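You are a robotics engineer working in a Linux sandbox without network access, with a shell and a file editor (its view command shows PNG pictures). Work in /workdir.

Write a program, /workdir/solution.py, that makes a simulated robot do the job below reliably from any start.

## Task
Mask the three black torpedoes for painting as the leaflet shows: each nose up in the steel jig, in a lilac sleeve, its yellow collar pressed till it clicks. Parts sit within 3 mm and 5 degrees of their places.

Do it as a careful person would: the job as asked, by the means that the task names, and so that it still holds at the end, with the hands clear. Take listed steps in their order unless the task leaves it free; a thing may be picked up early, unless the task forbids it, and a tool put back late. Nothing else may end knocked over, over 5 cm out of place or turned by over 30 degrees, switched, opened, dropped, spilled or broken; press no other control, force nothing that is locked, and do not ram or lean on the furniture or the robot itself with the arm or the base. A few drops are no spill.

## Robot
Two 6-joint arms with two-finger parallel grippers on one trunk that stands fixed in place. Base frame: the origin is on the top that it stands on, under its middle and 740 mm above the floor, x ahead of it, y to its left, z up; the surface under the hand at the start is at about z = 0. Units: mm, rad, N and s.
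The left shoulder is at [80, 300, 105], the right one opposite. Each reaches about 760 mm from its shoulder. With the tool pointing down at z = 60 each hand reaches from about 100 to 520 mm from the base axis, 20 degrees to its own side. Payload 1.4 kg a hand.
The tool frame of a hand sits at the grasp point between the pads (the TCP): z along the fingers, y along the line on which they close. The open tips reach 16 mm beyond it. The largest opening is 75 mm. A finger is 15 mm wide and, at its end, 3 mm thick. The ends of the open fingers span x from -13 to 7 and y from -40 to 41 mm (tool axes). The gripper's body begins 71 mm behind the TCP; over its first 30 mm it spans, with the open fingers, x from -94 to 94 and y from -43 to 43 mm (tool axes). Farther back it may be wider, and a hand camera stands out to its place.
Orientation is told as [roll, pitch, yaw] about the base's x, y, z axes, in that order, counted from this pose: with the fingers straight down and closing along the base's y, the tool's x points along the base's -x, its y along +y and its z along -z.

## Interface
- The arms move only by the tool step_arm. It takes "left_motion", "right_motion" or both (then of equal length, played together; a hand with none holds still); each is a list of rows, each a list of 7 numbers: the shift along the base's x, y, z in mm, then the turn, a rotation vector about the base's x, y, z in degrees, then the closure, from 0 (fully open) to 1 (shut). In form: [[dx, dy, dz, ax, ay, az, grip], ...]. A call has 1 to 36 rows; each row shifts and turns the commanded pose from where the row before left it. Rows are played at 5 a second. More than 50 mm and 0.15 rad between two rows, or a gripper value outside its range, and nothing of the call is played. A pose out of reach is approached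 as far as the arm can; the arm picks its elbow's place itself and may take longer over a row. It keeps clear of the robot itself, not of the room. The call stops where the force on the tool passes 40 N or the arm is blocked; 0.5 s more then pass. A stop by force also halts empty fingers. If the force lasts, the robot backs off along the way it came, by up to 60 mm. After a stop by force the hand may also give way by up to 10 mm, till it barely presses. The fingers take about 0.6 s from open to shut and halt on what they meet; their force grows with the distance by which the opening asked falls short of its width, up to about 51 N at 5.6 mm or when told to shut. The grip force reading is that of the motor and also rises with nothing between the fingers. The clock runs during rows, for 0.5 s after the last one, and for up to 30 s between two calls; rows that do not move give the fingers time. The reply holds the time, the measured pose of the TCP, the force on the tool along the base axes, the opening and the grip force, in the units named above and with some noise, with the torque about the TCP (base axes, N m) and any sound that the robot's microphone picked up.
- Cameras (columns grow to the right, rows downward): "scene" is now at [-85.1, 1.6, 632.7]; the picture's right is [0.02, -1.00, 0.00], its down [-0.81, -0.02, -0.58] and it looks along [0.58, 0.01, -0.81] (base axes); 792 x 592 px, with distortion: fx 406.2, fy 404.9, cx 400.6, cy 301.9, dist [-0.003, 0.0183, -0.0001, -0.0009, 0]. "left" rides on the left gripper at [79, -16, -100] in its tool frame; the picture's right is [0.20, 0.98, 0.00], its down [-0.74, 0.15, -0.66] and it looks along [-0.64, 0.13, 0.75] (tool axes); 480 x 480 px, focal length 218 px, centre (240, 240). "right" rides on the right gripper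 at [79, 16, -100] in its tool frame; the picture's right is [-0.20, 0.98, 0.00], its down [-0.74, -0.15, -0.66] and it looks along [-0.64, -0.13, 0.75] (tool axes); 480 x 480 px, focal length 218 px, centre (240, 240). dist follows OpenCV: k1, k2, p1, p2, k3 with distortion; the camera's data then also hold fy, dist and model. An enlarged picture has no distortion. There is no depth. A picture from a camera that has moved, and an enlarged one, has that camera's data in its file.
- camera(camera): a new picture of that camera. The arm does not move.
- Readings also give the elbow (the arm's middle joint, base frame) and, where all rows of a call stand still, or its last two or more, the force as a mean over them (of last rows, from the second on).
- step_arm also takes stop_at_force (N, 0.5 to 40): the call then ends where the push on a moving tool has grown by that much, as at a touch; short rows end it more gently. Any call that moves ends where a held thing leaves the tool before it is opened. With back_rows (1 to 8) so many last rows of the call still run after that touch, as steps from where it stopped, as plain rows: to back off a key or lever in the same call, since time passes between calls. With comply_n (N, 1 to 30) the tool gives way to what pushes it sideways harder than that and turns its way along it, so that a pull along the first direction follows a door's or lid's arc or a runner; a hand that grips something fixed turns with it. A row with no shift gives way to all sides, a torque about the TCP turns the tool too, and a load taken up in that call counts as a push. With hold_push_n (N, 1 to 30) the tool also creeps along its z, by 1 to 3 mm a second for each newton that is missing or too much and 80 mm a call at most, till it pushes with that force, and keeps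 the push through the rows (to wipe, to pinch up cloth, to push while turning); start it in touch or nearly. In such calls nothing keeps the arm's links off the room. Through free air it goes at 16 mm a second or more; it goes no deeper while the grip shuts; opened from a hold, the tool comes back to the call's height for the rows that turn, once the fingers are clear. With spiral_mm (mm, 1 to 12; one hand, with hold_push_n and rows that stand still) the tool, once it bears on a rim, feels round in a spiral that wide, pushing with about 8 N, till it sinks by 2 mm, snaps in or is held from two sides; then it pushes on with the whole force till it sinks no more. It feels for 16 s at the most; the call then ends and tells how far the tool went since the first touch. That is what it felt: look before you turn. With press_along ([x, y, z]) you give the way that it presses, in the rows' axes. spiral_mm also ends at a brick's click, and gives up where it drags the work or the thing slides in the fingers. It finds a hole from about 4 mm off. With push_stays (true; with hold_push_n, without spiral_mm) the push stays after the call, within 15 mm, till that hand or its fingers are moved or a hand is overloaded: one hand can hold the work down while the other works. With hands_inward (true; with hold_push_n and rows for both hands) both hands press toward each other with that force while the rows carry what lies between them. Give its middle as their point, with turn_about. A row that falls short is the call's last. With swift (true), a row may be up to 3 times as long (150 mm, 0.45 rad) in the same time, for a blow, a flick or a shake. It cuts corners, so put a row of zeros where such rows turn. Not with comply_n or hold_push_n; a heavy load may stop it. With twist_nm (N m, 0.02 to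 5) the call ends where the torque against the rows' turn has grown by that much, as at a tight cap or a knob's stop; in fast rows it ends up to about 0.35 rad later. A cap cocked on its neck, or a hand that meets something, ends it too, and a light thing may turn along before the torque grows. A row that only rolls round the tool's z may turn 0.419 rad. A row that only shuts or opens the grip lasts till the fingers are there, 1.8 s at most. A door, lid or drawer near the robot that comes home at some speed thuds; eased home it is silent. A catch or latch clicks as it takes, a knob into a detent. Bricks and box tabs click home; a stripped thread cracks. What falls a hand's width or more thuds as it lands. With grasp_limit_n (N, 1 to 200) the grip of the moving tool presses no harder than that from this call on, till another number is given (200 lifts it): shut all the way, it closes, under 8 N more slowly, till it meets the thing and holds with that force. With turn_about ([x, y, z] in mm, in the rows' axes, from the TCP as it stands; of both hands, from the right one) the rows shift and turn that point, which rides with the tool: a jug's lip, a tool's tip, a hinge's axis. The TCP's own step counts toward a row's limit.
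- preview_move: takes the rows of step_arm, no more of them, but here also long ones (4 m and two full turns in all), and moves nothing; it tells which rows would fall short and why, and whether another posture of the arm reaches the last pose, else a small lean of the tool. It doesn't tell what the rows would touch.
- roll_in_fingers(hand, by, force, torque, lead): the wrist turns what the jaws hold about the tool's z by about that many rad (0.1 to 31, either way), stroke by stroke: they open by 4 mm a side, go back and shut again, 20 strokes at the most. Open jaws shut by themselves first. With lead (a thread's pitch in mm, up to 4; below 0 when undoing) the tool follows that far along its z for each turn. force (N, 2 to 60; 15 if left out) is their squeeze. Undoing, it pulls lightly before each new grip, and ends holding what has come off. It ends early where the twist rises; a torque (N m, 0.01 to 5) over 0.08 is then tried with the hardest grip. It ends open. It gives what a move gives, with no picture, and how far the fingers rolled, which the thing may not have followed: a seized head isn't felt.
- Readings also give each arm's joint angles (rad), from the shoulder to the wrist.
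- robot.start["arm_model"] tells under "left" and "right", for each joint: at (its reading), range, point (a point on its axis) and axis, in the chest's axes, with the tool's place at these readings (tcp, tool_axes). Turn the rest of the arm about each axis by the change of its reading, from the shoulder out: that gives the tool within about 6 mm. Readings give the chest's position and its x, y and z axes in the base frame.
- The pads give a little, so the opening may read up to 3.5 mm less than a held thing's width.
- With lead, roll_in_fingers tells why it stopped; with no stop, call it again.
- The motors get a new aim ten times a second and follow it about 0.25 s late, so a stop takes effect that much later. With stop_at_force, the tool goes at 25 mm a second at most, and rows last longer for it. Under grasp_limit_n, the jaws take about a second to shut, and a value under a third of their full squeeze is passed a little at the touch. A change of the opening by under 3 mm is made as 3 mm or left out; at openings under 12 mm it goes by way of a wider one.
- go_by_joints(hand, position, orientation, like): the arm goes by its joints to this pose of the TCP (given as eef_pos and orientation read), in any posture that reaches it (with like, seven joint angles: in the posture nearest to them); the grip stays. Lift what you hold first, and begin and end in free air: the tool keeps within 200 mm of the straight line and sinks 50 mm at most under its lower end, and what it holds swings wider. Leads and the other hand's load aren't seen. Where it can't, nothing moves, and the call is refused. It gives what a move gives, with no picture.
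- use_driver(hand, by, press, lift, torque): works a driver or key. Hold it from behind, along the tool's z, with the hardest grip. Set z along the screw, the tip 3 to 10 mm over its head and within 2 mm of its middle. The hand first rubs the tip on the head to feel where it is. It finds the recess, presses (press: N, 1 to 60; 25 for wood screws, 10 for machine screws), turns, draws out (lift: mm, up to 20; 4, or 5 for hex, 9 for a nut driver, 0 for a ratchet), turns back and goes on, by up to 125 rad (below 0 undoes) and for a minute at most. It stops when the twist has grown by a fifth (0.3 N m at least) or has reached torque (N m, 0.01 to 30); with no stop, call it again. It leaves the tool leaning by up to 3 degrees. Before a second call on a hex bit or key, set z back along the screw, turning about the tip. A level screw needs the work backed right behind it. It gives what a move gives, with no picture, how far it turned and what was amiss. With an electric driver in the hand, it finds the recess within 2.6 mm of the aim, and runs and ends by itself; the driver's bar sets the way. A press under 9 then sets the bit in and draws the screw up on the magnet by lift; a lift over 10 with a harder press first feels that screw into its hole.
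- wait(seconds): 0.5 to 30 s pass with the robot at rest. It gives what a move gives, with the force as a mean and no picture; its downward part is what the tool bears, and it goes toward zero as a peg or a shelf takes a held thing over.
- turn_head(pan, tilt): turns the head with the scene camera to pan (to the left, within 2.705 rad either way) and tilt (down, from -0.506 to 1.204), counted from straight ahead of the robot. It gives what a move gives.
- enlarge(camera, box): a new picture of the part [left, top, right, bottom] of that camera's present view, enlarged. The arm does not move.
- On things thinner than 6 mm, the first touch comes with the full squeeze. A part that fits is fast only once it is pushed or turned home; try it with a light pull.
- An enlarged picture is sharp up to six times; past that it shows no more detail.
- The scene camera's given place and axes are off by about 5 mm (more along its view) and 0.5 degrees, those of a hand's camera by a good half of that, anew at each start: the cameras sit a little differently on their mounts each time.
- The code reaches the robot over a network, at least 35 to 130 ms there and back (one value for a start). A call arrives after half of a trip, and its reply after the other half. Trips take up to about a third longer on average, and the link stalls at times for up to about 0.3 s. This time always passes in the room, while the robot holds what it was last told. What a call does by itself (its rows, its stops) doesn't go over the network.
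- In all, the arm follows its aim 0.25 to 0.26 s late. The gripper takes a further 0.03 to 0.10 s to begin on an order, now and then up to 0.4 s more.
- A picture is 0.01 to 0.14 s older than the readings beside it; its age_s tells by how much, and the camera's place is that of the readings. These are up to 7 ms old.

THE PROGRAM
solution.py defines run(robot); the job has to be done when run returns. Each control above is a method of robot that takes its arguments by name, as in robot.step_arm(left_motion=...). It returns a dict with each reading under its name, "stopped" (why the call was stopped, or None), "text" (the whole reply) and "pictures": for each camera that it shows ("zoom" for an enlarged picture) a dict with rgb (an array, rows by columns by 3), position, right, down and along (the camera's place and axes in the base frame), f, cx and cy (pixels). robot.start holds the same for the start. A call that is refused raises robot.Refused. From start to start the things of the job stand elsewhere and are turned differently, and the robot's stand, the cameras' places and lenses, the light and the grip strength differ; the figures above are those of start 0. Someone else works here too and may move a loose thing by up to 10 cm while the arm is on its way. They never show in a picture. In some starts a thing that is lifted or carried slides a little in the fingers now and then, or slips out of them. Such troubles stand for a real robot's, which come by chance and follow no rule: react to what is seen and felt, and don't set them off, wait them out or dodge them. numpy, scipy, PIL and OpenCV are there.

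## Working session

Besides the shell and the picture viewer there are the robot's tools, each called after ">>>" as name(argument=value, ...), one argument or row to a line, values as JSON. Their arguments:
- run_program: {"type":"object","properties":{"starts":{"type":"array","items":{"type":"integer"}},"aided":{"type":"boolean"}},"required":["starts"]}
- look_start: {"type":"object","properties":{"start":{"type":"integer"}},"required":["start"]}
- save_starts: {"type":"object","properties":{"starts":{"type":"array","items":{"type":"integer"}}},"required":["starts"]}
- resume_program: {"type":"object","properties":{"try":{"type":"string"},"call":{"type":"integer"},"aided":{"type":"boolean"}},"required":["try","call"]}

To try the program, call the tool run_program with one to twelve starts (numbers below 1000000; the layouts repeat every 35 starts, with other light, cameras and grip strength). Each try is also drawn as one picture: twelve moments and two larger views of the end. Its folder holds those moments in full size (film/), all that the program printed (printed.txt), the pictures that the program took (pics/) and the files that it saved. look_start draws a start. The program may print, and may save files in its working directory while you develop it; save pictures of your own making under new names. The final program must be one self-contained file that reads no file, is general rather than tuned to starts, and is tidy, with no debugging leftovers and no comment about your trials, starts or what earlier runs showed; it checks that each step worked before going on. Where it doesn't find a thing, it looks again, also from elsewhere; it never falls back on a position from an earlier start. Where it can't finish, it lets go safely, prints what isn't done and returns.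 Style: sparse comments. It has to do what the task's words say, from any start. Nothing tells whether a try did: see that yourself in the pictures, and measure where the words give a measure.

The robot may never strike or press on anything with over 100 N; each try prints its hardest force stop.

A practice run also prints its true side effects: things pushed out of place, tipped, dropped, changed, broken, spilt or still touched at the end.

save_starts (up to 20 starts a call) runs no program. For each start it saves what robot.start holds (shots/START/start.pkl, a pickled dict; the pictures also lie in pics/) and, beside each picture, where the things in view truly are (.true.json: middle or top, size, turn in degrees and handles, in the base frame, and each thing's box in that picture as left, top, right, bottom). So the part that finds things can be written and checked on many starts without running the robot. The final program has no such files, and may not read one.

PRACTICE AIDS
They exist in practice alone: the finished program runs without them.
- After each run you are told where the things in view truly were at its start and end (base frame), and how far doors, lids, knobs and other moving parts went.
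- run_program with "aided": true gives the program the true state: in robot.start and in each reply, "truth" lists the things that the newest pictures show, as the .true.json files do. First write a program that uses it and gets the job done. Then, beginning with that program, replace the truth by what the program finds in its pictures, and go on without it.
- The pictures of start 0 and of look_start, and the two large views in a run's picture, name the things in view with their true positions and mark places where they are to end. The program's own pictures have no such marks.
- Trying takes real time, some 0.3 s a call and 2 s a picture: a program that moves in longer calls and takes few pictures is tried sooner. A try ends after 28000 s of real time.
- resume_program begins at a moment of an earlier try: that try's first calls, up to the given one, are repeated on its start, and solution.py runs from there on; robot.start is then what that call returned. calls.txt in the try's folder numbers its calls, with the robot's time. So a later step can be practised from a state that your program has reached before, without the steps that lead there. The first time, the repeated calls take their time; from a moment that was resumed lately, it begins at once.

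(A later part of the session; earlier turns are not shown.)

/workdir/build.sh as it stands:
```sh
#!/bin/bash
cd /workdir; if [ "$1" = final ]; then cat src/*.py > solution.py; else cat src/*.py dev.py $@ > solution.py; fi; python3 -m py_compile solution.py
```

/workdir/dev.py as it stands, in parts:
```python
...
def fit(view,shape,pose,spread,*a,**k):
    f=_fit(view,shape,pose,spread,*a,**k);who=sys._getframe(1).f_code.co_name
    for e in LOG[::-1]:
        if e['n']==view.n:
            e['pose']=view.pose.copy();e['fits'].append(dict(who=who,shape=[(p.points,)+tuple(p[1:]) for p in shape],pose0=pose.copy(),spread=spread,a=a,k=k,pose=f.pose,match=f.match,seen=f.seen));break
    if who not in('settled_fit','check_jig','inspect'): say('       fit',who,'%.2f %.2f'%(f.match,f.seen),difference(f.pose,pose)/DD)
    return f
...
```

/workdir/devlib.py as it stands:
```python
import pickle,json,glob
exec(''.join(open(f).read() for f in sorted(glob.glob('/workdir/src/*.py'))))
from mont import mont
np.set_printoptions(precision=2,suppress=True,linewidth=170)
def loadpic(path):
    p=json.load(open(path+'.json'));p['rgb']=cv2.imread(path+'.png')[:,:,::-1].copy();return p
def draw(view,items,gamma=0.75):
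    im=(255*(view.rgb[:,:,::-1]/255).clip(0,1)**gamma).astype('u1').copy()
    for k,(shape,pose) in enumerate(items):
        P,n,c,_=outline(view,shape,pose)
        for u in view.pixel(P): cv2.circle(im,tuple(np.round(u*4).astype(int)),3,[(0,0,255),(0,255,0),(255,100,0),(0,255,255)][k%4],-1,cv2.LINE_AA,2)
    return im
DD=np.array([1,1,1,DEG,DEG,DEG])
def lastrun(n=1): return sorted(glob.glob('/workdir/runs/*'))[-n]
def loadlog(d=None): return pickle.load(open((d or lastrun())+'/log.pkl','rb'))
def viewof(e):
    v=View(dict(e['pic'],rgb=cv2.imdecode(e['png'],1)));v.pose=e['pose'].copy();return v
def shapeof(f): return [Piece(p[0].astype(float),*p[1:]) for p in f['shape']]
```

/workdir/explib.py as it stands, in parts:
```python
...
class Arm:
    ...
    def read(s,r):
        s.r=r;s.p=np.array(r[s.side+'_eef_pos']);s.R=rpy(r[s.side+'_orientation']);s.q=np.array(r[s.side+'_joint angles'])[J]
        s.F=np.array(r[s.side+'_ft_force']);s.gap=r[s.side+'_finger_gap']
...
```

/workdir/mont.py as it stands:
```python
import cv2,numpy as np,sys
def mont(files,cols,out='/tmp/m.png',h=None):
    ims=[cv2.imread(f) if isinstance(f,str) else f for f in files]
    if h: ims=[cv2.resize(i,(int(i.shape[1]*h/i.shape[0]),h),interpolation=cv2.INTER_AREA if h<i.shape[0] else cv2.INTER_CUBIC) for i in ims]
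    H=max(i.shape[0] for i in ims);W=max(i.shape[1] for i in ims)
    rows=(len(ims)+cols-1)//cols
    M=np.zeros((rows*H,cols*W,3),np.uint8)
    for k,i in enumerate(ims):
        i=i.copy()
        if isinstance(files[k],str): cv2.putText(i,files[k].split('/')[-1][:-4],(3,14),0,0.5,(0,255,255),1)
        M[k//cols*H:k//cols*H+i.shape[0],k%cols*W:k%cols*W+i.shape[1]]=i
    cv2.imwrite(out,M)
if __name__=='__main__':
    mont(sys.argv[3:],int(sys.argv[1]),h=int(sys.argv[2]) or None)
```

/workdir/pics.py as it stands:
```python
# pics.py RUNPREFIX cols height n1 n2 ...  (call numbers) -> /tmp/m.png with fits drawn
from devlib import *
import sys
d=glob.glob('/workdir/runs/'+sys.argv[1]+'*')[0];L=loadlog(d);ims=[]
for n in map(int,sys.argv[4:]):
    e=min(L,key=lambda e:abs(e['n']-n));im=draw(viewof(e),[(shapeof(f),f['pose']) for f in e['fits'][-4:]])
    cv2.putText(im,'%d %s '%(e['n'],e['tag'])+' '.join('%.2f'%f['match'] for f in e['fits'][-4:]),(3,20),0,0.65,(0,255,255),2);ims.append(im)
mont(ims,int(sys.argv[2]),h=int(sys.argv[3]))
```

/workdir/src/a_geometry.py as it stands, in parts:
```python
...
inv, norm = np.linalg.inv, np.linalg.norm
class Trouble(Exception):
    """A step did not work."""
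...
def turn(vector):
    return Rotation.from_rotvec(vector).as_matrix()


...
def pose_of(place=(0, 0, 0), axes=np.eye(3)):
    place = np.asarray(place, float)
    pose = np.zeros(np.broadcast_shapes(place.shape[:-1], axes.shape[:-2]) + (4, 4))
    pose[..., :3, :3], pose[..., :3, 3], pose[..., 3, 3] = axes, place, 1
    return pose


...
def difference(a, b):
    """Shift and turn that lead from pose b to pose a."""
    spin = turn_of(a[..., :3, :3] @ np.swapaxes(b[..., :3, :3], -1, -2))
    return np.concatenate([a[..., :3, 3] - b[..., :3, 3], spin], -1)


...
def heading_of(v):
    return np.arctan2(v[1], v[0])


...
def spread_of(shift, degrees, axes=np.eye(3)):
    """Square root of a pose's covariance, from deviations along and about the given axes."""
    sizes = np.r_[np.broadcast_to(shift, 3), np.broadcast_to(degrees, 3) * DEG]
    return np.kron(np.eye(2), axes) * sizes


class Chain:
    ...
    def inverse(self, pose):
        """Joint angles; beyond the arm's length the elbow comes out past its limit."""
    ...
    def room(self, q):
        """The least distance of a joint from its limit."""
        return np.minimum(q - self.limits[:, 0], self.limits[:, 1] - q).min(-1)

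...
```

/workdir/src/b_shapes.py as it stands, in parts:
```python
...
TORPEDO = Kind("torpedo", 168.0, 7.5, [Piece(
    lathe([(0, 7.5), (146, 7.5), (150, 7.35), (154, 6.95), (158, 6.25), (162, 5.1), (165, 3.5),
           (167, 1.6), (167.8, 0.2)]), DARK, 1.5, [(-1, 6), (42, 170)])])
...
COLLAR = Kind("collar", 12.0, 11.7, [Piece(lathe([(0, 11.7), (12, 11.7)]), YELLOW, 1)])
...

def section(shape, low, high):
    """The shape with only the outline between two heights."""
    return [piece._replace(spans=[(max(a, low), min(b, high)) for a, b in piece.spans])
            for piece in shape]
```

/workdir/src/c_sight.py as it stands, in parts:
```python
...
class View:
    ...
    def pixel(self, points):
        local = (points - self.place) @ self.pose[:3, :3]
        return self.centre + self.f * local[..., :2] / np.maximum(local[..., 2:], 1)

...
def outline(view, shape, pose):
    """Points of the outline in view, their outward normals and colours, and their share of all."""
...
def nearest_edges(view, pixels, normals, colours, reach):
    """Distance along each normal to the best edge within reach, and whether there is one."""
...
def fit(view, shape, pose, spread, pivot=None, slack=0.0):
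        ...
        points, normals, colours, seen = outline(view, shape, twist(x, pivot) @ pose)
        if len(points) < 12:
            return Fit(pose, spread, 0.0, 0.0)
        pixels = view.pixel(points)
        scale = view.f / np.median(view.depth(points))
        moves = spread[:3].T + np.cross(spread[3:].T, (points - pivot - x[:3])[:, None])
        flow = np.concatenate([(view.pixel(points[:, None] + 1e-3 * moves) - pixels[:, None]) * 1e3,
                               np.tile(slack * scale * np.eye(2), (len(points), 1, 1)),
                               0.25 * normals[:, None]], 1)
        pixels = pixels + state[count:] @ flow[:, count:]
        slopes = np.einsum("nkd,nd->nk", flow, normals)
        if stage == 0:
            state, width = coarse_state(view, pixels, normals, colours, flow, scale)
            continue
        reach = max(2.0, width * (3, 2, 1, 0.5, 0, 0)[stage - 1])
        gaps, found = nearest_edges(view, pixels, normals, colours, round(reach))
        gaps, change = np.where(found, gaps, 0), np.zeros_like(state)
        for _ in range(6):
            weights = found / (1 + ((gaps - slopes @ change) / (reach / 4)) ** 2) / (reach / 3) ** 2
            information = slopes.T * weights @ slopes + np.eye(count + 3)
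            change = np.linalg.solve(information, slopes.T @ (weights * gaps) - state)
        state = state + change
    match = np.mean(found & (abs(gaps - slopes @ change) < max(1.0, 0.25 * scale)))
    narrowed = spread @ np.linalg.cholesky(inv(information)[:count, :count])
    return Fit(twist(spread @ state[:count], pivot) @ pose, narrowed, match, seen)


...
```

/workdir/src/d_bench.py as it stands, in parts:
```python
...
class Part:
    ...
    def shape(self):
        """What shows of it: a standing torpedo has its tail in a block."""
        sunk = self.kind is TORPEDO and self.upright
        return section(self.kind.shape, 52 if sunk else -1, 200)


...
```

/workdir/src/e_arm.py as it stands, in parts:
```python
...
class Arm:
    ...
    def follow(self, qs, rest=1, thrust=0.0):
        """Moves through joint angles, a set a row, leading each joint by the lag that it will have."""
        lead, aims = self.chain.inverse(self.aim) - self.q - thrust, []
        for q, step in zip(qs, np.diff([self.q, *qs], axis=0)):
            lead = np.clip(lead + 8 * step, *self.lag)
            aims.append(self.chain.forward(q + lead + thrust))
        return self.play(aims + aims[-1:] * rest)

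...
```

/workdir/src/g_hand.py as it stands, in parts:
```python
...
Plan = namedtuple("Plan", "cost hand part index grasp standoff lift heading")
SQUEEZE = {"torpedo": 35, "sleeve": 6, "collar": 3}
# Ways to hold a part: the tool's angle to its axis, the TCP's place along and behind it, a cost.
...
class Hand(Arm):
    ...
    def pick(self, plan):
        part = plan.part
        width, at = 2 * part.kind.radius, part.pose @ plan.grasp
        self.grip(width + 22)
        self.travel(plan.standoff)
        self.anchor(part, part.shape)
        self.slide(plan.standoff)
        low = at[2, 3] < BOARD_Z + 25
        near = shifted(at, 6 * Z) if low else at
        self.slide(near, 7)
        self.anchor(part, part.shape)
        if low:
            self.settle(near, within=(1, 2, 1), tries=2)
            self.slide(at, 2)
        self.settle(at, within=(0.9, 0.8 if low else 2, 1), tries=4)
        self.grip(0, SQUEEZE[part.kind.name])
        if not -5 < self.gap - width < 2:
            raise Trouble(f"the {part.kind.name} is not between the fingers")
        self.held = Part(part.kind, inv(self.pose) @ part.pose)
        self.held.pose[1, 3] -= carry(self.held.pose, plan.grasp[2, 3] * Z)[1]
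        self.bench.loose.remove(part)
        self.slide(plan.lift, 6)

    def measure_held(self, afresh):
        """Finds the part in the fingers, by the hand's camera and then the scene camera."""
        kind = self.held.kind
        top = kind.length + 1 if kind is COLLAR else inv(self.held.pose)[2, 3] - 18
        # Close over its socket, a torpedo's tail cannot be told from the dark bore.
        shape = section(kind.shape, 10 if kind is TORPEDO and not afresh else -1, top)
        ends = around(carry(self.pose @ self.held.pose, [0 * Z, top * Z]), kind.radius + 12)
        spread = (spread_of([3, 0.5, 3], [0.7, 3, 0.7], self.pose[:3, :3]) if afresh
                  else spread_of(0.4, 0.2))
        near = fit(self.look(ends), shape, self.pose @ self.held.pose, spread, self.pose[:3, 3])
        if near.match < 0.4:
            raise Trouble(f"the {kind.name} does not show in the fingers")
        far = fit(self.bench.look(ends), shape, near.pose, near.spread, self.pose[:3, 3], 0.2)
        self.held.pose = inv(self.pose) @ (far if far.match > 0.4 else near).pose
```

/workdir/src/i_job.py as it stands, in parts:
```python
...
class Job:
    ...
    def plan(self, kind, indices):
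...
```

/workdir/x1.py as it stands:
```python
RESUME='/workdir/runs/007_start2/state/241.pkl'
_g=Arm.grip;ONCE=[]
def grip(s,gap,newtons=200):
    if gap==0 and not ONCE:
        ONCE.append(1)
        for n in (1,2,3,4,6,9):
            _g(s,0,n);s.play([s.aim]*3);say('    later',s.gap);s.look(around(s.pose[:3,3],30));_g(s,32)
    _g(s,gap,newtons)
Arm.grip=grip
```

```bash
cd /workdir; cut -c1-170 runs/008_start2/dev.txt | head -32; python3 pics.py 008 4 400 263 267 271 283
```

```text
[241 0s] CHECKPOINT step
[249 0s] SURVEY 0.9s [ 384.0 -120.3] c[ 222 -166   16] c[ 199 -222   16] c[ 254 -358   16]
[249 0s]    stacks s 55.8 t 16.0[0.3 0.3] | s 55.3 t 16.0[-0.3  0.2] | s 55.5 t 16.0[-0.2  0.1]
[249 0s] PLAN 0.6s cost 0.2 right collar [ 253.7 -357.5   16.0] socket 2 tilt 24 head -47 -> 49
[250 333s]    grip (45.4, 200) gap 45.9 N 0.0
[252 337s]        fit anchor 1.00 1.00 [ 3.7 -0.5 -0.4  0.4  0.1  0.1]
[255 340s]        fit anchor 1.00 1.00 [-0.4 -0.8  0.5 -0.3 -0.1  0.0]
[261 349s]    grip (0, 1) gap 21.1 N 1.8
[262 350s]     later 21.1
[264 351s]    grip (32,) gap 32.2 N 0.1
[265 353s]    grip (0, 2) gap 20.7 N 1.9
[266 355s]     later 20.7
[268 356s]    grip (32,) gap 31.4 N 0.1
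[269 358s]    grip (0, 3) gap 19.2 N 2.8
[270 359s]     later 19.2
[272 361s]    grip (32,) gap 32.6 N 0.1
[273 363s]    grip (0, 4) gap 17.8 N 4.6
[274 364s]     later 17.8
[276 366s]    grip (32,) gap 31.8 N 0.1
[277 368s]    grip (0, 6) gap 17.4 N 4.8
[278 369s]     later 17.4
[280 371s]    grip (32,) gap 32.2 N 0.0
[281 373s]    grip (0, 9) gap 15.9 N 7.7
[282 375s]     later 15.9
[284 376s]    grip (32,) gap 31.8 N 0.0
[285 378s]    grip (0, 3) gap 17.4 N 4.9
[285 378s] TROUBLE the collar is not between the fingers
[285 378s] Traceback (most recent call last):
  File "solution.py", line 1333, in run
    resumed(tag,job,*o)
    ~~~~~~~^^^^^^^^^^^^
  File "solution.py", line 1340, in resumed
```

View /tmp/m.png

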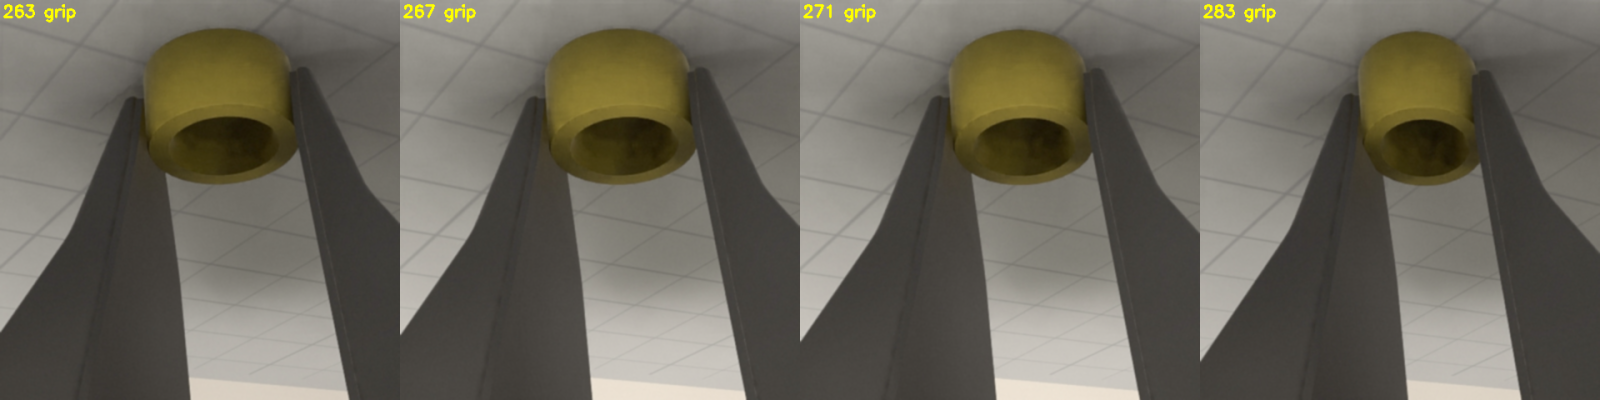

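```bash
cd /workdir && python3 - <<'EOF'
def sub(path,a,b):
    s=open(path).read();assert a in s,(path,a);open(path,'w').write(s.replace(a,b))
sub('src/g_hand.py','SQUEEZE = {"torpedo": 35, "sleeve": 6, "collar": 3}','''# Opening and force of the grip; the card sleeve and the soft collar have to stay round.
SQUEEZE = {"torpedo": (0, 35), "sleeve": (0, 6), "collar": (21, 12)}''')
sub('src/g_hand.py','self.grip(0, SQUEEZE[part.kind.name])','self.grip(*SQUEEZE[part.kind.name])')
EOF
echo "RESUME='/workdir/runs/007_start2/state/241.pkl'" > x1.py; ./build.sh x1.py
```

```text
(no output)
```

>>> resume_program(
  try="007_start2",
  call=241,
  aided=true,
)

```text
start 2: the program crashed; ended at 367 s after 30 calls; force stops 0; side effects: mask collar0 is still touched; picture: runs/009_start2/film.png
truly, at the start (base frame, mm): primed torpedo middle [407.0, 80.0, 94.0], turned -90.0 degrees; lilac masking sleeve middle [437.0, -300.0, 59.0], turned -90.0 degrees; primed torpedo middle [372.0, 135.0, 94.0], turned -90.0 degrees; lilac masking sleeve middle [402.0, -355.0, 59.0], turned -90.0 degrees; primed torpedo middle [337.0, 190.0, 94.0], turned -90.0 degrees; lilac masking sleeve middle [367.0, -410.0, 59.0], turned -90.0 degrees; yellow masking collar middle [258.0, -348.0, 16.0], turned -93.0 degrees; yellow masking collar middle [226.0, -157.0, 16.0], turned -74.0 degrees; yellow masking collar middle [203.0, -213.0, 16.0], turned 36.0 degrees; spray jig middle [387.0, -110.0, 33.0], turned -90.0 degrees; masking board middle [357.0, -110.0, 28.0], turned -90.0 degrees; leaflet middle [642.0, -110.0, 133.0], turned -90.0 degrees; blue tray middle [247.0, 635.0, 13.0], turned -90.0 degrees
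truly, at the end (base frame, mm): primed torpedo middle [387.0, -45.0, 100.0], turned -117.0 degrees; lilac masking sleeve middle [387.0, -175.0, 105.0], turned -59.0 degrees; primed torpedo middle [386.0, -110.0, 100.0], turned -132.0 degrees; lilac masking sleeve middle [387.0, -110.0, 105.0], turned -54.0 degrees; primed torpedo middle [387.0, -175.0, 100.0], turned -118.0 degrees; lilac masking sleeve middle [387.0, -45.0, 105.0], turned -59.0 degrees; yellow masking collar middle [379.0, -50.0, 408.0], turned 2.0 degrees; yellow masking collar middle [226.0, -157.0, 16.0], turned -74.0 degrees; yellow masking collar middle [203.0, -213.0, 16.0], turned 37.0 degrees; spray jig middle [387.0, -110.0, 33.0], turned -90.0 degrees; blue tray middle [247.0, 635.0, 13.0], turned -90.0 degrees; masking board middle [357.0, -110.0, 28.0], turned -90.0 degrees; leaflet middle [642.0, -110.0, 133.0], turned -90.0 degrees
Traceback (most recent call last):
  File "solution.py", line 1334, in run
    resumed(tag,job,*o)
    ~~~~~~~^^^^^^^^^^^^
  File "solution.py", line 1341, in resumed
    job.work()
    ~~~~~~~~^^
  File "solution.py", line 1232, in work
    if self.step():
       ~~~~~~~~~^^
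  File "solution.py", line 1300, in new
    t=time.process_time();r=old(s,*a,**k)
                            ~~~^^^^^^^^^^
  File "solution.py", line 1224, in step
    Fitting(plan).complete()
    ~~~~~~~~~~~~~~~~~~~~~~^^
  File "solution.py", line 1300, in new
    t=time.process_time();r=old(s,*a,**k)
                            ~~~^^^^^^^^^^
  File "solution.py", line 1149, in complete
    self.enter()
    ~~~~~~~~~~^^
  File "solution.py", line 1136, in enter
    self.locate(afresh=False)
    ~~~~~~~~~~~^^^^^^^^^^^^^^
  File "solution.py", line 1300, in new
    t=time.process_time();r=old(s,*a,**k)
                            ~~~^^^^^^^^^^
  File "solution.py", line 1114, in locate
    self.hand.anchor(self.stack["torpedo"], section(TORPEDO.shape, bare, 200))
    ~~~~~~~~~~~~~~~~^^^^^^^^^^^^^^^^^^^^^^^^^^^^^^^^^^^^^^^^^^^^^^^^^^^^^^^^^^
  File "solution.py", line 1002, in anchor
    raise Trouble(f"the {part.kind.name} is not where it was")
<run_path>.Trouble: the torpedo is not where it was
```

```bash
cd /workdir && cut -c1-170 runs/009_start2/dev.txt | head -24; python3 pics.py 009 4 400 265 266 267 271
```

```text
[241 0s] CHECKPOINT step
[249 0s] SURVEY 0.9s [ 384.0 -120.3] c[ 199 -222   16] c[ 222 -166   16] c[ 254 -357   16]
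[249 0s]    stacks s 55.8 t 16.0[0.3 0.3] | s 55.3 t 16.0[-0.3  0.2] | s 55.4 t 16.0[-0.2  0.1]
[249 0s] PLAN 0.6s cost 0.2 right collar [ 253.7 -357.5   16.0] socket 2 tilt 24 head -47 -> 49
[250 333s]    grip (45.4,) gap 45.9 N 0.0
[252 337s]        fit anchor 1.00 1.00 [ 3.6 -0.5 -0.5  0.1  0.3  0.1]
[255 340s]        fit anchor 1.00 1.00 [-0.5 -0.8  0.4 -0.2 -0.1 -0.0]
[263 350s]    grip (21, 12) gap 19.6 N 2.7
[264 353s] CHECKPOINT fit
[267 362s]        fit anchor 0.98 1.00 [-3.8  2.1  0.2  0.2  0.1 -0.0]
[268 362s]        fit measure_held 0.77 1.00 [ 7.8  6.6 -6.5  8.5 -7.6 -0.2]
[269 362s]        fit measure_held 0.01 1.00 [-0.0 -0.0  0.0 -0.0  0.0 -0.0]
[269 362s]        held: tcp in part [-1.1  3.3 27.5] tilt 13.9
[269 362s]    locate [ 6.2  3.5 41.7] mouth 10.3 lean [-7.2 -8.0] F [-0.3 -1.1  0.2] gap 19.6 TRUE [383 -50 209] t1 203.0
[270 367s]    lower 36 [  7.5   6.1 251.8] mouth 220.4 lean [-34.7 -29.0] F [1.1 0.0 1.1] gap 19.6 TRUE [379 -50 408] t41 394.0
[271 367s]        fit anchor 0.00 0.00 [0.0 0.0 0.0 0.0 0.0 0.0]
[271 367s] TROUBLE the torpedo is not where it was
[271 367s] Traceback (most recent call last):
  File "solution.py", line 1334, in run
    resumed(tag,job,*o)
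    ~~~~~~~^^^^^^^^^^^^
  File "solution.py", line 1341, in resumed
    job.work()
    ~~~~~~~~^^
```

View /tmp/m.png

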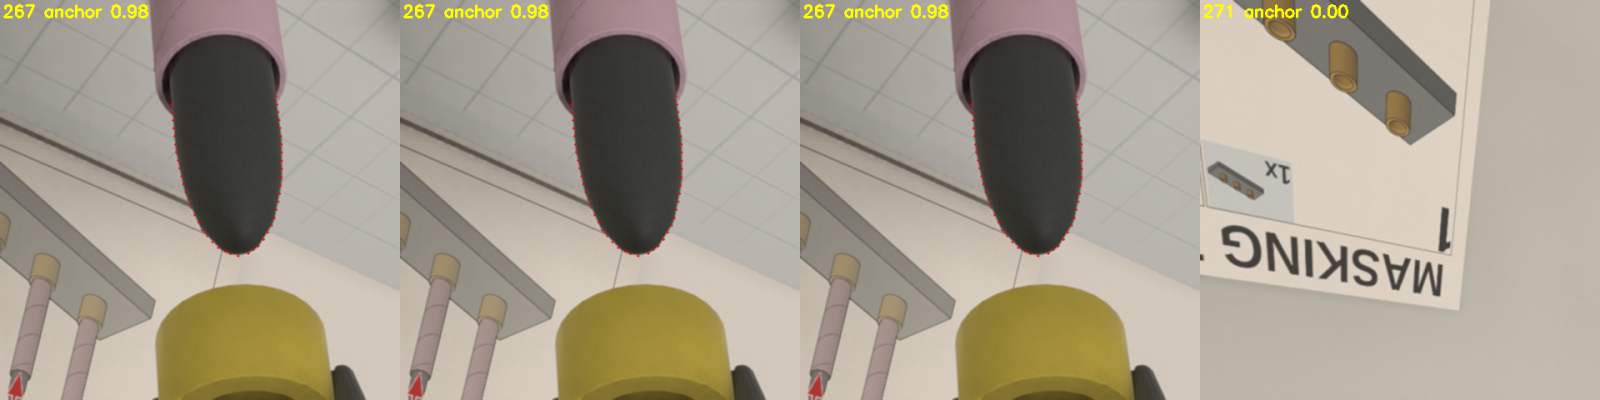

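```bash
cd /workdir && cat > /tmp/t.py <<'EOF'
import sys;sys.path.insert(0,'/workdir')
from devlib import *
L=loadlog('/workdir/runs/008_start2');M={m['n']:m for m in pickle.load(open('/workdir/runs/008_start2/moves.pkl','rb'))}
an=[e for e in L if e['tag']=='anchor'][-1];P0=an['fits'][0]['pose0']
ims=[]
for e in L:
    if e['tag']!='grip': continue
    m=M[e['n']-1];v=viewof(e)
    # camera pose in world
    if 'mount' not in globals():
        mount=inv(M[an['n']-1]['pose'])@an['pose']
    v.pose=m['pose']@mount
    y=m['pose'][:3,1];P=pose_of(P0[:3,3],turn((heading_of(y)-np.pi/2)*Z))
    best=[]
    for sx in np.arange(0.94,1.3,0.02):
        for sy in np.arange(0.66,1.02,0.01):
            sh=[COLLAR.shape[0]._replace(points=COLLAR.shape[0].points*[sx,sy,1])]
            f=fit(v,sh,P,spread_of([1,1,0.0],0.01))
            pts,n,c,_=outline(v,sh,f.pose);g,ok=nearest_edges(v,v.pixel(pts),n,c,5)
            best.append((np.mean(np.where(ok,np.minimum(g**2,4),4)),sx,sy,f.match,(inv(P)@f.pose)[:3,3],sh,f.pose))
    b=min(best,key=lambda b:b[0]);print(m['gap'],'err %.2f'%b[0],'dx %.1f dy %.1f'%(b[1]*23.4,b[2]*23.4),b[3:5]);ims.append(draw(v,[b[5:]]))
mont(ims,3,h=400)
EOF
python3 /tmp/t.py
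```

```text
21.1 err 1.00 dx 23.9 dy 20.8 (np.float64(0.9468085106382979), array([0.65, 0.1 , 0.  ]))
20.7 err 1.06 dx 23.9 dy 20.6 (np.float64(0.9574468085106383), array([0.35, 0.27, 0.  ]))
19.2 err 1.17 dx 23.9 dy 19.9 (np.float64(0.8064516129032258), array([ 0.69, -0.13,  0.  ]))
17.8 err 1.46 dx 23.4 dy 18.7 (np.float64(0.7111111111111111), array([0.16, 0.2 , 0.  ]))
17.4 err 1.32 dx 23.9 dy 18.5 (np.float64(0.7362637362637363), array([ 0.61, -0.42,  0.  ]))
15.9 err 1.34 dx 23.9 dy 17.1 (np.float64(0.7078651685393258), array([ 0.4 , -0.56,  0.  ]))
```

```bash
cd /workdir && python3 - <<'EOF'
def sub(path,a,b):
    s=open(path).read();assert a in s,(path,a);open(path,'w').write(s.replace(a,b))
sub('src/c_sight.py','0.25 * normals[:, None]], 1)','max(0.25, 0.1 * scale) * normals[:, None]], 1)')
sub('src/c_sight.py','''        for _ in range(6):
            weights = found / (1 + ((gaps - slopes @ change) / (reach / 4)) ** 2) / (reach / 3) ** 2
''','''        noise = max(reach / 3, 0.03 * scale * np.sqrt(len(points)))
        for _ in range(6):
            weights = found / (1 + ((gaps - slopes @ change) / (reach / 4)) ** 2) / noise ** 2
''')
sub('src/c_sight.py','reach = max(2.0, width','reach = max(2.0, 0.4 * scale, width')
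sub('src/b_shapes.py','''def section(''','''def squeezed(kind, gap):
    """A part's shape between the fingers, which close along its y."""
    scale = [1, 1 if kind is TORPEDO else min(1, (gap + 0.6) / 2 / kind.radius), 1]
    return [piece._replace(points=piece.points * scale) for piece in kind.shape]


def section(''')
sub('src/g_hand.py','shape = section(kind.shape, 10 if','shape = section(squeezed(kind, self.gap), 10 if')
sub('src/g_hand.py','''        self.held = Part(part.kind, inv(self.pose) @ part.pose)
''','''        spin = turn((heading_of(plan.grasp[:3, 1]) - np.pi / 2) * Z)
        self.held = Part(part.kind, inv(self.pose) @ part.pose @ pose_of(axes=spin))
''')
sub('src/e_arm.py','''        lead, aims = self.chain.inverse(self.aim) - self.q - thrust, []
''','''        if self.chain.room(np.array(qs)).min() < -0.03:
            raise Trouble(f"the {self.side} arm does not reach there")
        lead, aims = self.chain.inverse(self.aim) - self.q - thrust, []
''')
sub('src/g_hand.py','(21, 12)','(21.6, 12)')
EOF
cat > /tmp/t.py <<'EOF'
import sys;sys.path.insert(0,'/workdir')
from devlib import *
L=loadlog('/workdir/runs/009_start2');M={m['n']:m for m in pickle.load(open('/workdir/runs/009_start2/moves.pkl','rb'))}
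e=[e for e in L if e['n']==268][0];f0=e['fits'][0];v=viewof(e);T=M[266]['pose']
P=f0['pose0'];P=P@pose_of(axes=turn((heading_of(P[:3,:3].T@T[:3,1])-np.pi/2)*Z))
sh=squeezed(COLLAR,19.6);f=fit(v,sh,P,f0['spread'],*f0['a']);print(f.match,difference(f.pose,P)/DD)
mont([draw(v,[(sh,P),(sh,f.pose)]),draw(viewof([e for e in L if e['n']==269][0]),[(sh,f.pose)])],2,h=500)
EOF
python3 /tmp/t.py
```

```text
0.9139784946236559 [-1.83 -1.68  0.81 -0.7   0.72 -0.04]
```

View /tmp/m.png

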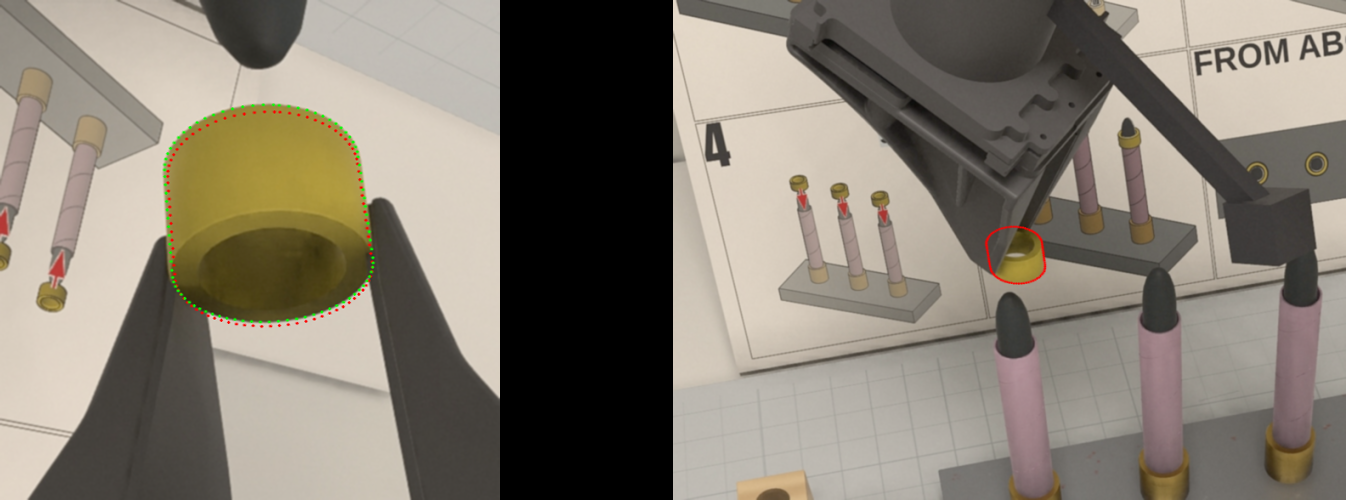

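```bash
cd /workdir && ./build.sh x1.py
```

```text
(no output)
```

>>> resume_program(
  try="007_start2",
  call=241,
  aided=true,
)

```text
start 2: the program ran to its end; ended at 557 s after 183 calls; force stops 0; side effects: none; picture: runs/010_start2/film.png
truly, at the start (base frame, mm): primed torpedo middle [407.0, 80.0, 94.0], turned -90.0 degrees; lilac masking sleeve middle [437.0, -300.0, 59.0], turned -90.0 degrees; primed torpedo middle [372.0, 135.0, 94.0], turned -90.0 degrees; lilac masking sleeve middle [402.0, -355.0, 59.0], turned -90.0 degrees; primed torpedo middle [337.0, 190.0, 94.0], turned -90.0 degrees; lilac masking sleeve middle [367.0, -410.0, 59.0], turned -90.0 degrees; yellow masking collar middle [258.0, -348.0, 16.0], turned -93.0 degrees; yellow masking collar middle [226.0, -157.0, 16.0], turned -74.0 degrees; yellow masking collar middle [203.0, -213.0, 16.0], turned 36.0 degrees; spray jig middle [387.0, -110.0, 33.0], turned -90.0 degrees; masking board middle [357.0, -110.0, 28.0], turned -90.0 degrees; leaflet middle [642.0, -110.0, 133.0], turned -90.0 degrees; blue tray middle [247.0, 635.0, 13.0], turned -90.0 degrees
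truly, at the end (base frame, mm): primed torpedo middle [387.0, -45.0, 100.0], turned -104.0 degrees; lilac masking sleeve middle [387.0, -175.0, 105.0], turned -57.0 degrees; primed torpedo middle [387.0, -110.0, 100.0], turned -130.0 degrees; lilac masking sleeve middle [387.0, -110.0, 105.0], turned -53.0 degrees; primed torpedo middle [387.0, -175.0, 100.0], turned -106.0 degrees; lilac masking sleeve middle [388.0, -45.0, 105.0], turned -57.0 degrees; yellow masking collar middle [387.0, -45.0, 160.0], turned 15.0 degrees; yellow masking collar middle [387.0, -110.0, 160.0], turned -113.0 degrees; yellow masking collar middle [387.0, -175.0, 160.0], turned 87.0 degrees; blue tray middle [247.0, 635.0, 13.0], turned -90.0 degrees; spray jig middle [387.0, -110.0, 33.0], turned -90.0 degrees; masking board middle [357.0, -110.0, 28.0], turned -90.0 degrees
```

```bash
cd /workdir && cut -c1-200 runs/010_start2/dev.txt | grep -v "fit \|CHECK" | head -90
```

```text
[249 0s] SURVEY 0.8s [ 384.0 -120.3] c[ 199 -222   16] c[ 222 -166   16] c[ 254 -357   16]
[249 0s]    stacks s 55.8 t 16.0[0.3 0.3] | s 55.3 t 16.0[-0.3  0.2] | s 55.4 t 16.0[-0.2  0.1]
[249 0s] PLAN 0.5s cost 0.2 right collar [ 253.8 -357.4   16.0] socket 2 tilt 24 head -47 -> 49
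[250 333s]    grip (45.4,) gap 45.9 N 0.0
[262 350s]    grip (21.6, 12) gap 20.0 N 2.3
[268 361s]        held: tcp in part [-2.6  0.1 16.8] tilt 22.0
[268 361s]    locate [-0.0 -4.6 49.5] mouth 18.1 lean [-0.1 -0.4] F [0.4 0.0 1.6] gap 20.0 TRUE [386 -50 209] t1 203.0
[269 363s]    lower 36 [ 3.0  0.5 35.3] mouth 3.9 lean [-0.1  0.0] F [3.7 2.7 2.7] gap 20.0 TRUE [389 -45 194] t1 188.0
[272 363s]        held: tcp in part [-2.5  0.1 16.8] tilt 22.0
[272 363s]    locate [ 3.1  0.9 34.3] mouth 2.9 lean [-0.3  0.0] F [3.7 2.7 2.7] gap 20.0 TRUE [389 -45 194] t1 188.0
[275 367s]    centre 35 [ 2.1  0.2 34.6] mouth 3.2 lean [ 0.4 -0.3] F [-1.3 -0.9 -2.7] gap 20.0 TRUE [387 -44 194] t1 188.0
[276 370s]    lower 15 [ 0.8 -0.5 12.2] mouth -19.2 lean [-0.1  0.1] F [ 0.3 -0.3 -1.1] gap 22.9 TRUE [387 -46 172] t1 166.0
[277 371s]    lower 8 [ 0.1 -0.1  4.2] mouth -27.2 lean [0.3 0.3] F [4.2 2.6 1.7] gap 22.9 TRUE [387 -46 164] t1 157.0
[278 372s]    lower -1 [2.9 1.4 1.2] mouth -30.2 lean [-0.8 -0.6] F [4.4 3.9 5.7] gap 22.9 TRUE [390 -44 161] t1 155.0
[279 373s]    relax [3.5 0.8 1.1] mouth -30.3 lean [-0.8 -0.7] F [2.7 1.7 4.4] gap 22.9 TRUE [390 -44 161] t1 155.0
[280 374s]    grip (41.4,) gap 41.8 N 0.1
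[282 378s]    grip (17,) gap 16.6 N 0.1
[288 386s]    tip [3.4 1.9 1.5] F [4.2 3.8 4.4] gap 16.6 TRUE [388 -44 161] t1 155.0
[291 388s]    push 6 [ 2.8  2.4 -1.0] F [-0.3 -0.6  6.8] gap 16.6 TRUE [388 -43 161] t1 155.0
[292 389s]    !! None ['heard: snap']
[292 389s]    push 10 [ 3.6  3.6 -3.0] F [ 0.1  0.7 12.9] gap 16.6 TRUE [389 -42 160] t2 153.0
[293 391s]    push 14 [ 5.5  5.6 -4.3] F [-0.1 -0.2 16.9] gap 16.6 TRUE [391 -40 160] t3 153.0
[294 392s]    push 18 [ 6.1  7.0 -5.0] F [-2.4 -1.8 20.1] gap 16.6 TRUE [392 -39 160] t4 153.0
[295 394s]    push 22 [  5.8   7.1 -10.0] F [-2.2 -4.0 22.9] gap 16.6 TRUE [393 -39 160] t4 153.0
[296 395s]    push 26 [  5.9   7.8 -12.2] F [-3.2 -3.5 27.1] gap 16.6 TRUE [393 -39 160] t4 153.0
[297 396s]    push 30 [  6.4   8.4 -13.3] F [-4.3 -3.8 30.6] gap 16.6 TRUE [394 -39 160] t4 153.0
[298 398s]    push 34 [  7.5   9.4 -14.1] F [-3.2 -4.3 36.7] gap 16.6 TRUE [395 -39 160] t5 153.0
[298 398s]    tip [  7.5   9.4 -14.1] F [-3.2 -4.3 36.7] gap 16.6 TRUE [395 -39 160] t5 153.0
[302 402s]    grip (30,) gap 29.6 N 0.1
[311 410s] SURVEY 0.6s [ 384.1 -120.2] c[ 222 -166   16] c[ 199 -222   16]
[311 410s]    stacks s 55.8 t 16.0[-0.1  0.1] | s 55.3 t 16.0[-0.3  0.3] | s 50.3 c 152.8 t 16.1[2.1 1.5]
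[311 410s] PLAN 0.4s cost 0.4 right collar [ 222.5 -166.2   15.9] socket 1 tilt 24 head 84 -> 41
[312 413s]    grip (45.4,) gap 45.9 N 0.0
[324 430s]    grip (21.6, 12) gap 20.0 N 2.4
[329 440s]        held: tcp in part [-3.0  0.2 19.4] tilt 23.1
[329 440s]    locate [-3.1 -4.1 45.3] mouth 13.9 lean [-0.3 -0.2] F [-2.4 -0.8 -1.3] gap 20.0 TRUE [ 383 -114  205] t0 199.0
[330 442s]    lower 36 [-0.7 -0.6 38.4] mouth 7.0 lean [-0.4 -0.3] F [ 1.4 -0.5  2.0] gap 20.0 TRUE [ 386 -112  198] t0 192.0
[333 442s]        held: tcp in part [-3.0  0.1 19.3] tilt 23.1
[333 442s]    locate [ 0.2 -2.2 38.5] mouth 7.1 lean [-0.5 -0.2] F [ 1.4 -0.5  2.0] gap 20.0 TRUE [ 386 -112  198] t0 192.0
[335 444s]    centre 35 [-0.5 -0.7 37.3] mouth 5.9 lean [ 0.0 -0.6] F [-0.3 -0.5 -0.3] gap 20.0 TRUE [ 386 -111  197] t0 191.0
[336 447s]    lower 15 [ 0.2 -0.6 12.5] mouth -18.9 lean [0.5 0.4] F [3.7 1.3 3.0] gap 22.9 TRUE [ 387 -111  171] t1 165.0
[337 448s]    lower 8 [ 0.0 -0.6  4.5] mouth -26.9 lean [0.4 0.3] F [4.3 2.4 3.0] gap 22.9 TRUE [ 387 -111  163] t1 157.0
[338 449s]    lower -1 [1.6 1.2 1.9] mouth -29.5 lean [-0.7 -0.3] F [4.0 2.5 3.8] gap 22.9 TRUE [ 388 -109  161] t0 155.0
[339 450s]    relax [1.9 0.7 1.9] mouth -29.5 lean [-0.7 -0.3] F [1.4 0.9 2.9] gap 22.9 TRUE [ 388 -109  161] t0 155.0
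[340 451s]    grip (41.4,) gap 41.8 N 0.1
[342 455s]    grip (17,) gap 16.6 N 0.1
[346 460s]    tip [0.6 1.7 1.7] F [2.9 3.2 4.7] gap 16.6 TRUE [ 389 -108  161] t1 155.0
[349 462s]    push 6 [ 0.1  2.1 -0.9] F [ 1.8  0.2 10.7] gap 16.6 TRUE [ 390 -108  161] t2 154.0
[350 464s]    !! None ['heard: snap']
[350 464s]    push 10 [ 0.8  2.8 -2.4] F [-1.1 -0.8 12.3] gap 17.0 TRUE [ 390 -107  160] t2 153.0
[351 465s]    push 14 [ 2.4  3.6 -3.3] F [-1.8 -1.1 15.9] gap 17.0 TRUE [ 391 -105  160] t3 153.0
[352 467s]    push 18 [ 3.2  4.8 -4.5] F [-2.2 -1.5 21.9] gap 17.0 TRUE [ 393 -105  160] t4 153.0
[353 468s]    push 22 [ 3.3  5.4 -9.9] F [-2.9 -1.9 24.4] gap 17.0 TRUE [ 394 -104  160] t4 153.0
[354 470s]    push 26 [  3.6   6.5 -11.1] F [-3.4 -3.7 30.6] gap 17.0 TRUE [ 394 -104  160] t4 153.0
[355 471s]    push 30 [  3.7   6.5 -11.7] F [-5.1 -4.3 31.8] gap 16.6 TRUE [ 395 -104  160] t5 153.0
[356 472s]    push 34 [  4.3   6.7 -12.7] F [-5.3 -4.9 37.8] gap 16.6 TRUE [ 396 -104  160] t5 153.0
[356 472s]    tip [  4.3   6.7 -12.7] F [-5.3 -4.9 37.8] gap 16.6 TRUE [ 396 -104  160] t5 153.0
[360 477s]    grip (30,) gap 29.6 N 0.0
[368 484s] SURVEY 0.5s [ 384.2 -120.1] c[ 199 -222   16]
[368 484s]    stacks s 55.8 t 16.0[-0.1  0.0] | s 51.1 c 152.9 t 16.0[0.2 1.1] | s 55.7 c 152.9 t 16.0[0.2 0.4]
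[368 484s] PLAN 0.4s cost 0.5 right collar [ 199.5 -221.9   15.9] socket 0 tilt 24 head -16 -> 20
[369 487s]    grip (45.4,) gap 45.9 N 0.1
[380 504s]    grip (21.6, 12) gap 21.8 N 0.5
[385 513s]        held: tcp in part [-2.3  0.2 18.9] tilt 23.0
[385 513s]    locate [-2.9 -3.7 45.1] mouth 13.7 lean [ 0.6 -0.5] F [-1.7 -0.8 -1.1] gap 21.8 TRUE [ 384 -179  205] t1 199.0
[386 514s]    lower 36 [ 0.2 -1.8 32.5] mouth 1.1 lean [0.5 0.4] F [4.2 0.9 2.3] gap 21.8 TRUE [ 387 -178  191] t1 184.0
[389 514s]        held: tcp in part [-2.7  0.3 19.1] tilt 23.0
[389 514s]    locate [ 0.4 -2.6 31.0] mouth -0.4 lean [0.3 0.3] F [4.2 0.9 2.3] gap 21.8 TRUE [ 387 -178  191] t1 185.0
[390 516s]    centre 35 [ 0.1 -0.6 35.0] mouth 3.6 lean [0.1 0.1] F [-0.7 -0.8 -3.5] gap 21.8 TRUE [ 387 -176  195] t1 189.0
[391 518s]    lower 15 [-0.7  0.0 10.2] mouth -21.2 lean [0.6 0.3] F [4.0 0.9 2.9] gap 22.9 TRUE [ 387 -175  170] t2 164.0
[392 519s]    lower 8 [-0.7 -1.7  2.6] mouth -28.8 lean [0.7 0.3] F [4.0 2.2 3.5] gap 22.9 TRUE [ 386 -175  162] t2 156.0
[393 520s]    lower -1 [1.4 1.5 0.8] mouth -30.6 lean [-1.1 -0.5] F [2.9 1.3 4.5] gap 22.9 TRUE [ 389 -174  161] t1 155.0
[394 521s]    relax [2.0 0.6 0.9] mouth -30.5 lean [-1.1 -0.4] F [3.1 1.2 3.4] gap 22.9 TRUE [ 389 -174  161] t1 155.0
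[395 523s]    grip (41.4,) gap 41.1 N 0.0
[397 526s]    grip (17,) gap 17.0 N 0.1
[403 534s]    tip [ 1.2 -0.2  1.6] F [2.3 1.8 4.3] gap 17.0 TRUE [ 390 -174  161] t1 155.0
[406 536s]    push 6 [ 0.0  1.2 -0.5] F [-1.5 -0.3  6.3] gap 17.0 TRUE [ 390 -174  161] t0 155.0
[407 537s]    !! None ['heard: snap']
[407 537s]    push 10 [ 0.4  3.2 -2.2] F [-0.3 -0.6 12.5] gap 17.0 TRUE [ 390 -172  160] t2 153.0
[408 538s]    push 14 [ 2.0  4.0 -3.1] F [-1.5 -0.5 16.0] gap 17.0 TRUE [ 392 -171  160] t3 153.0
[409 540s]    push 18 [ 2.8  4.6 -3.9] F [-2.5 -1.5 19.8] gap 17.0 TRUE [ 393 -171  160] t3 153.0
[410 541s]    push 22 [ 2.5  4.5 -9.2] F [-3.8 -2.1 22.0] gap 17.0 TRUE [ 393 -171  160] t3 153.0
[411 542s]    push 26 [  2.9   5.0 -10.4] F [-4.2 -3.4 29.9] gap 17.0 TRUE [ 394 -171  160] t4 153.0
[412 544s]    push 30 [  3.5   5.0 -11.5] F [-6.7 -2.9 32.2] gap 17.0 TRUE [ 395 -171  160] t4 153.0
[413 545s]    push 34 [  4.4   4.9 -12.5] F [-8.1 -3.8 38.7] gap 17.0 TRUE [ 395 -172  160] t4 153.0
[413 545s]    tip [  4.4   4.9 -12.5] F [-8.1 -3.8 38.7] gap 17.0 TRUE [ 395 -172  160] t4 153.0
[417 550s]    grip (30,) gap 30.0 N 0.0
[424 556s] SURVEY 0.4s [ 384.3 -120.0] 
[424 556s]    stacks s 55.4 c 152.8 t 16.0[0.1 0.2] | s 55.4 c 152.9 t 16.0[-0.3  0.1] | s 55.7 c 152.9 t 16.0[-0.2  0.1]
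[424 556s] END real 350s cpu 8s
```

```bash
cd /workdir; python3 pics.py 010 3 440 289 299 420 290 300 424
```

```text
(no output)
```

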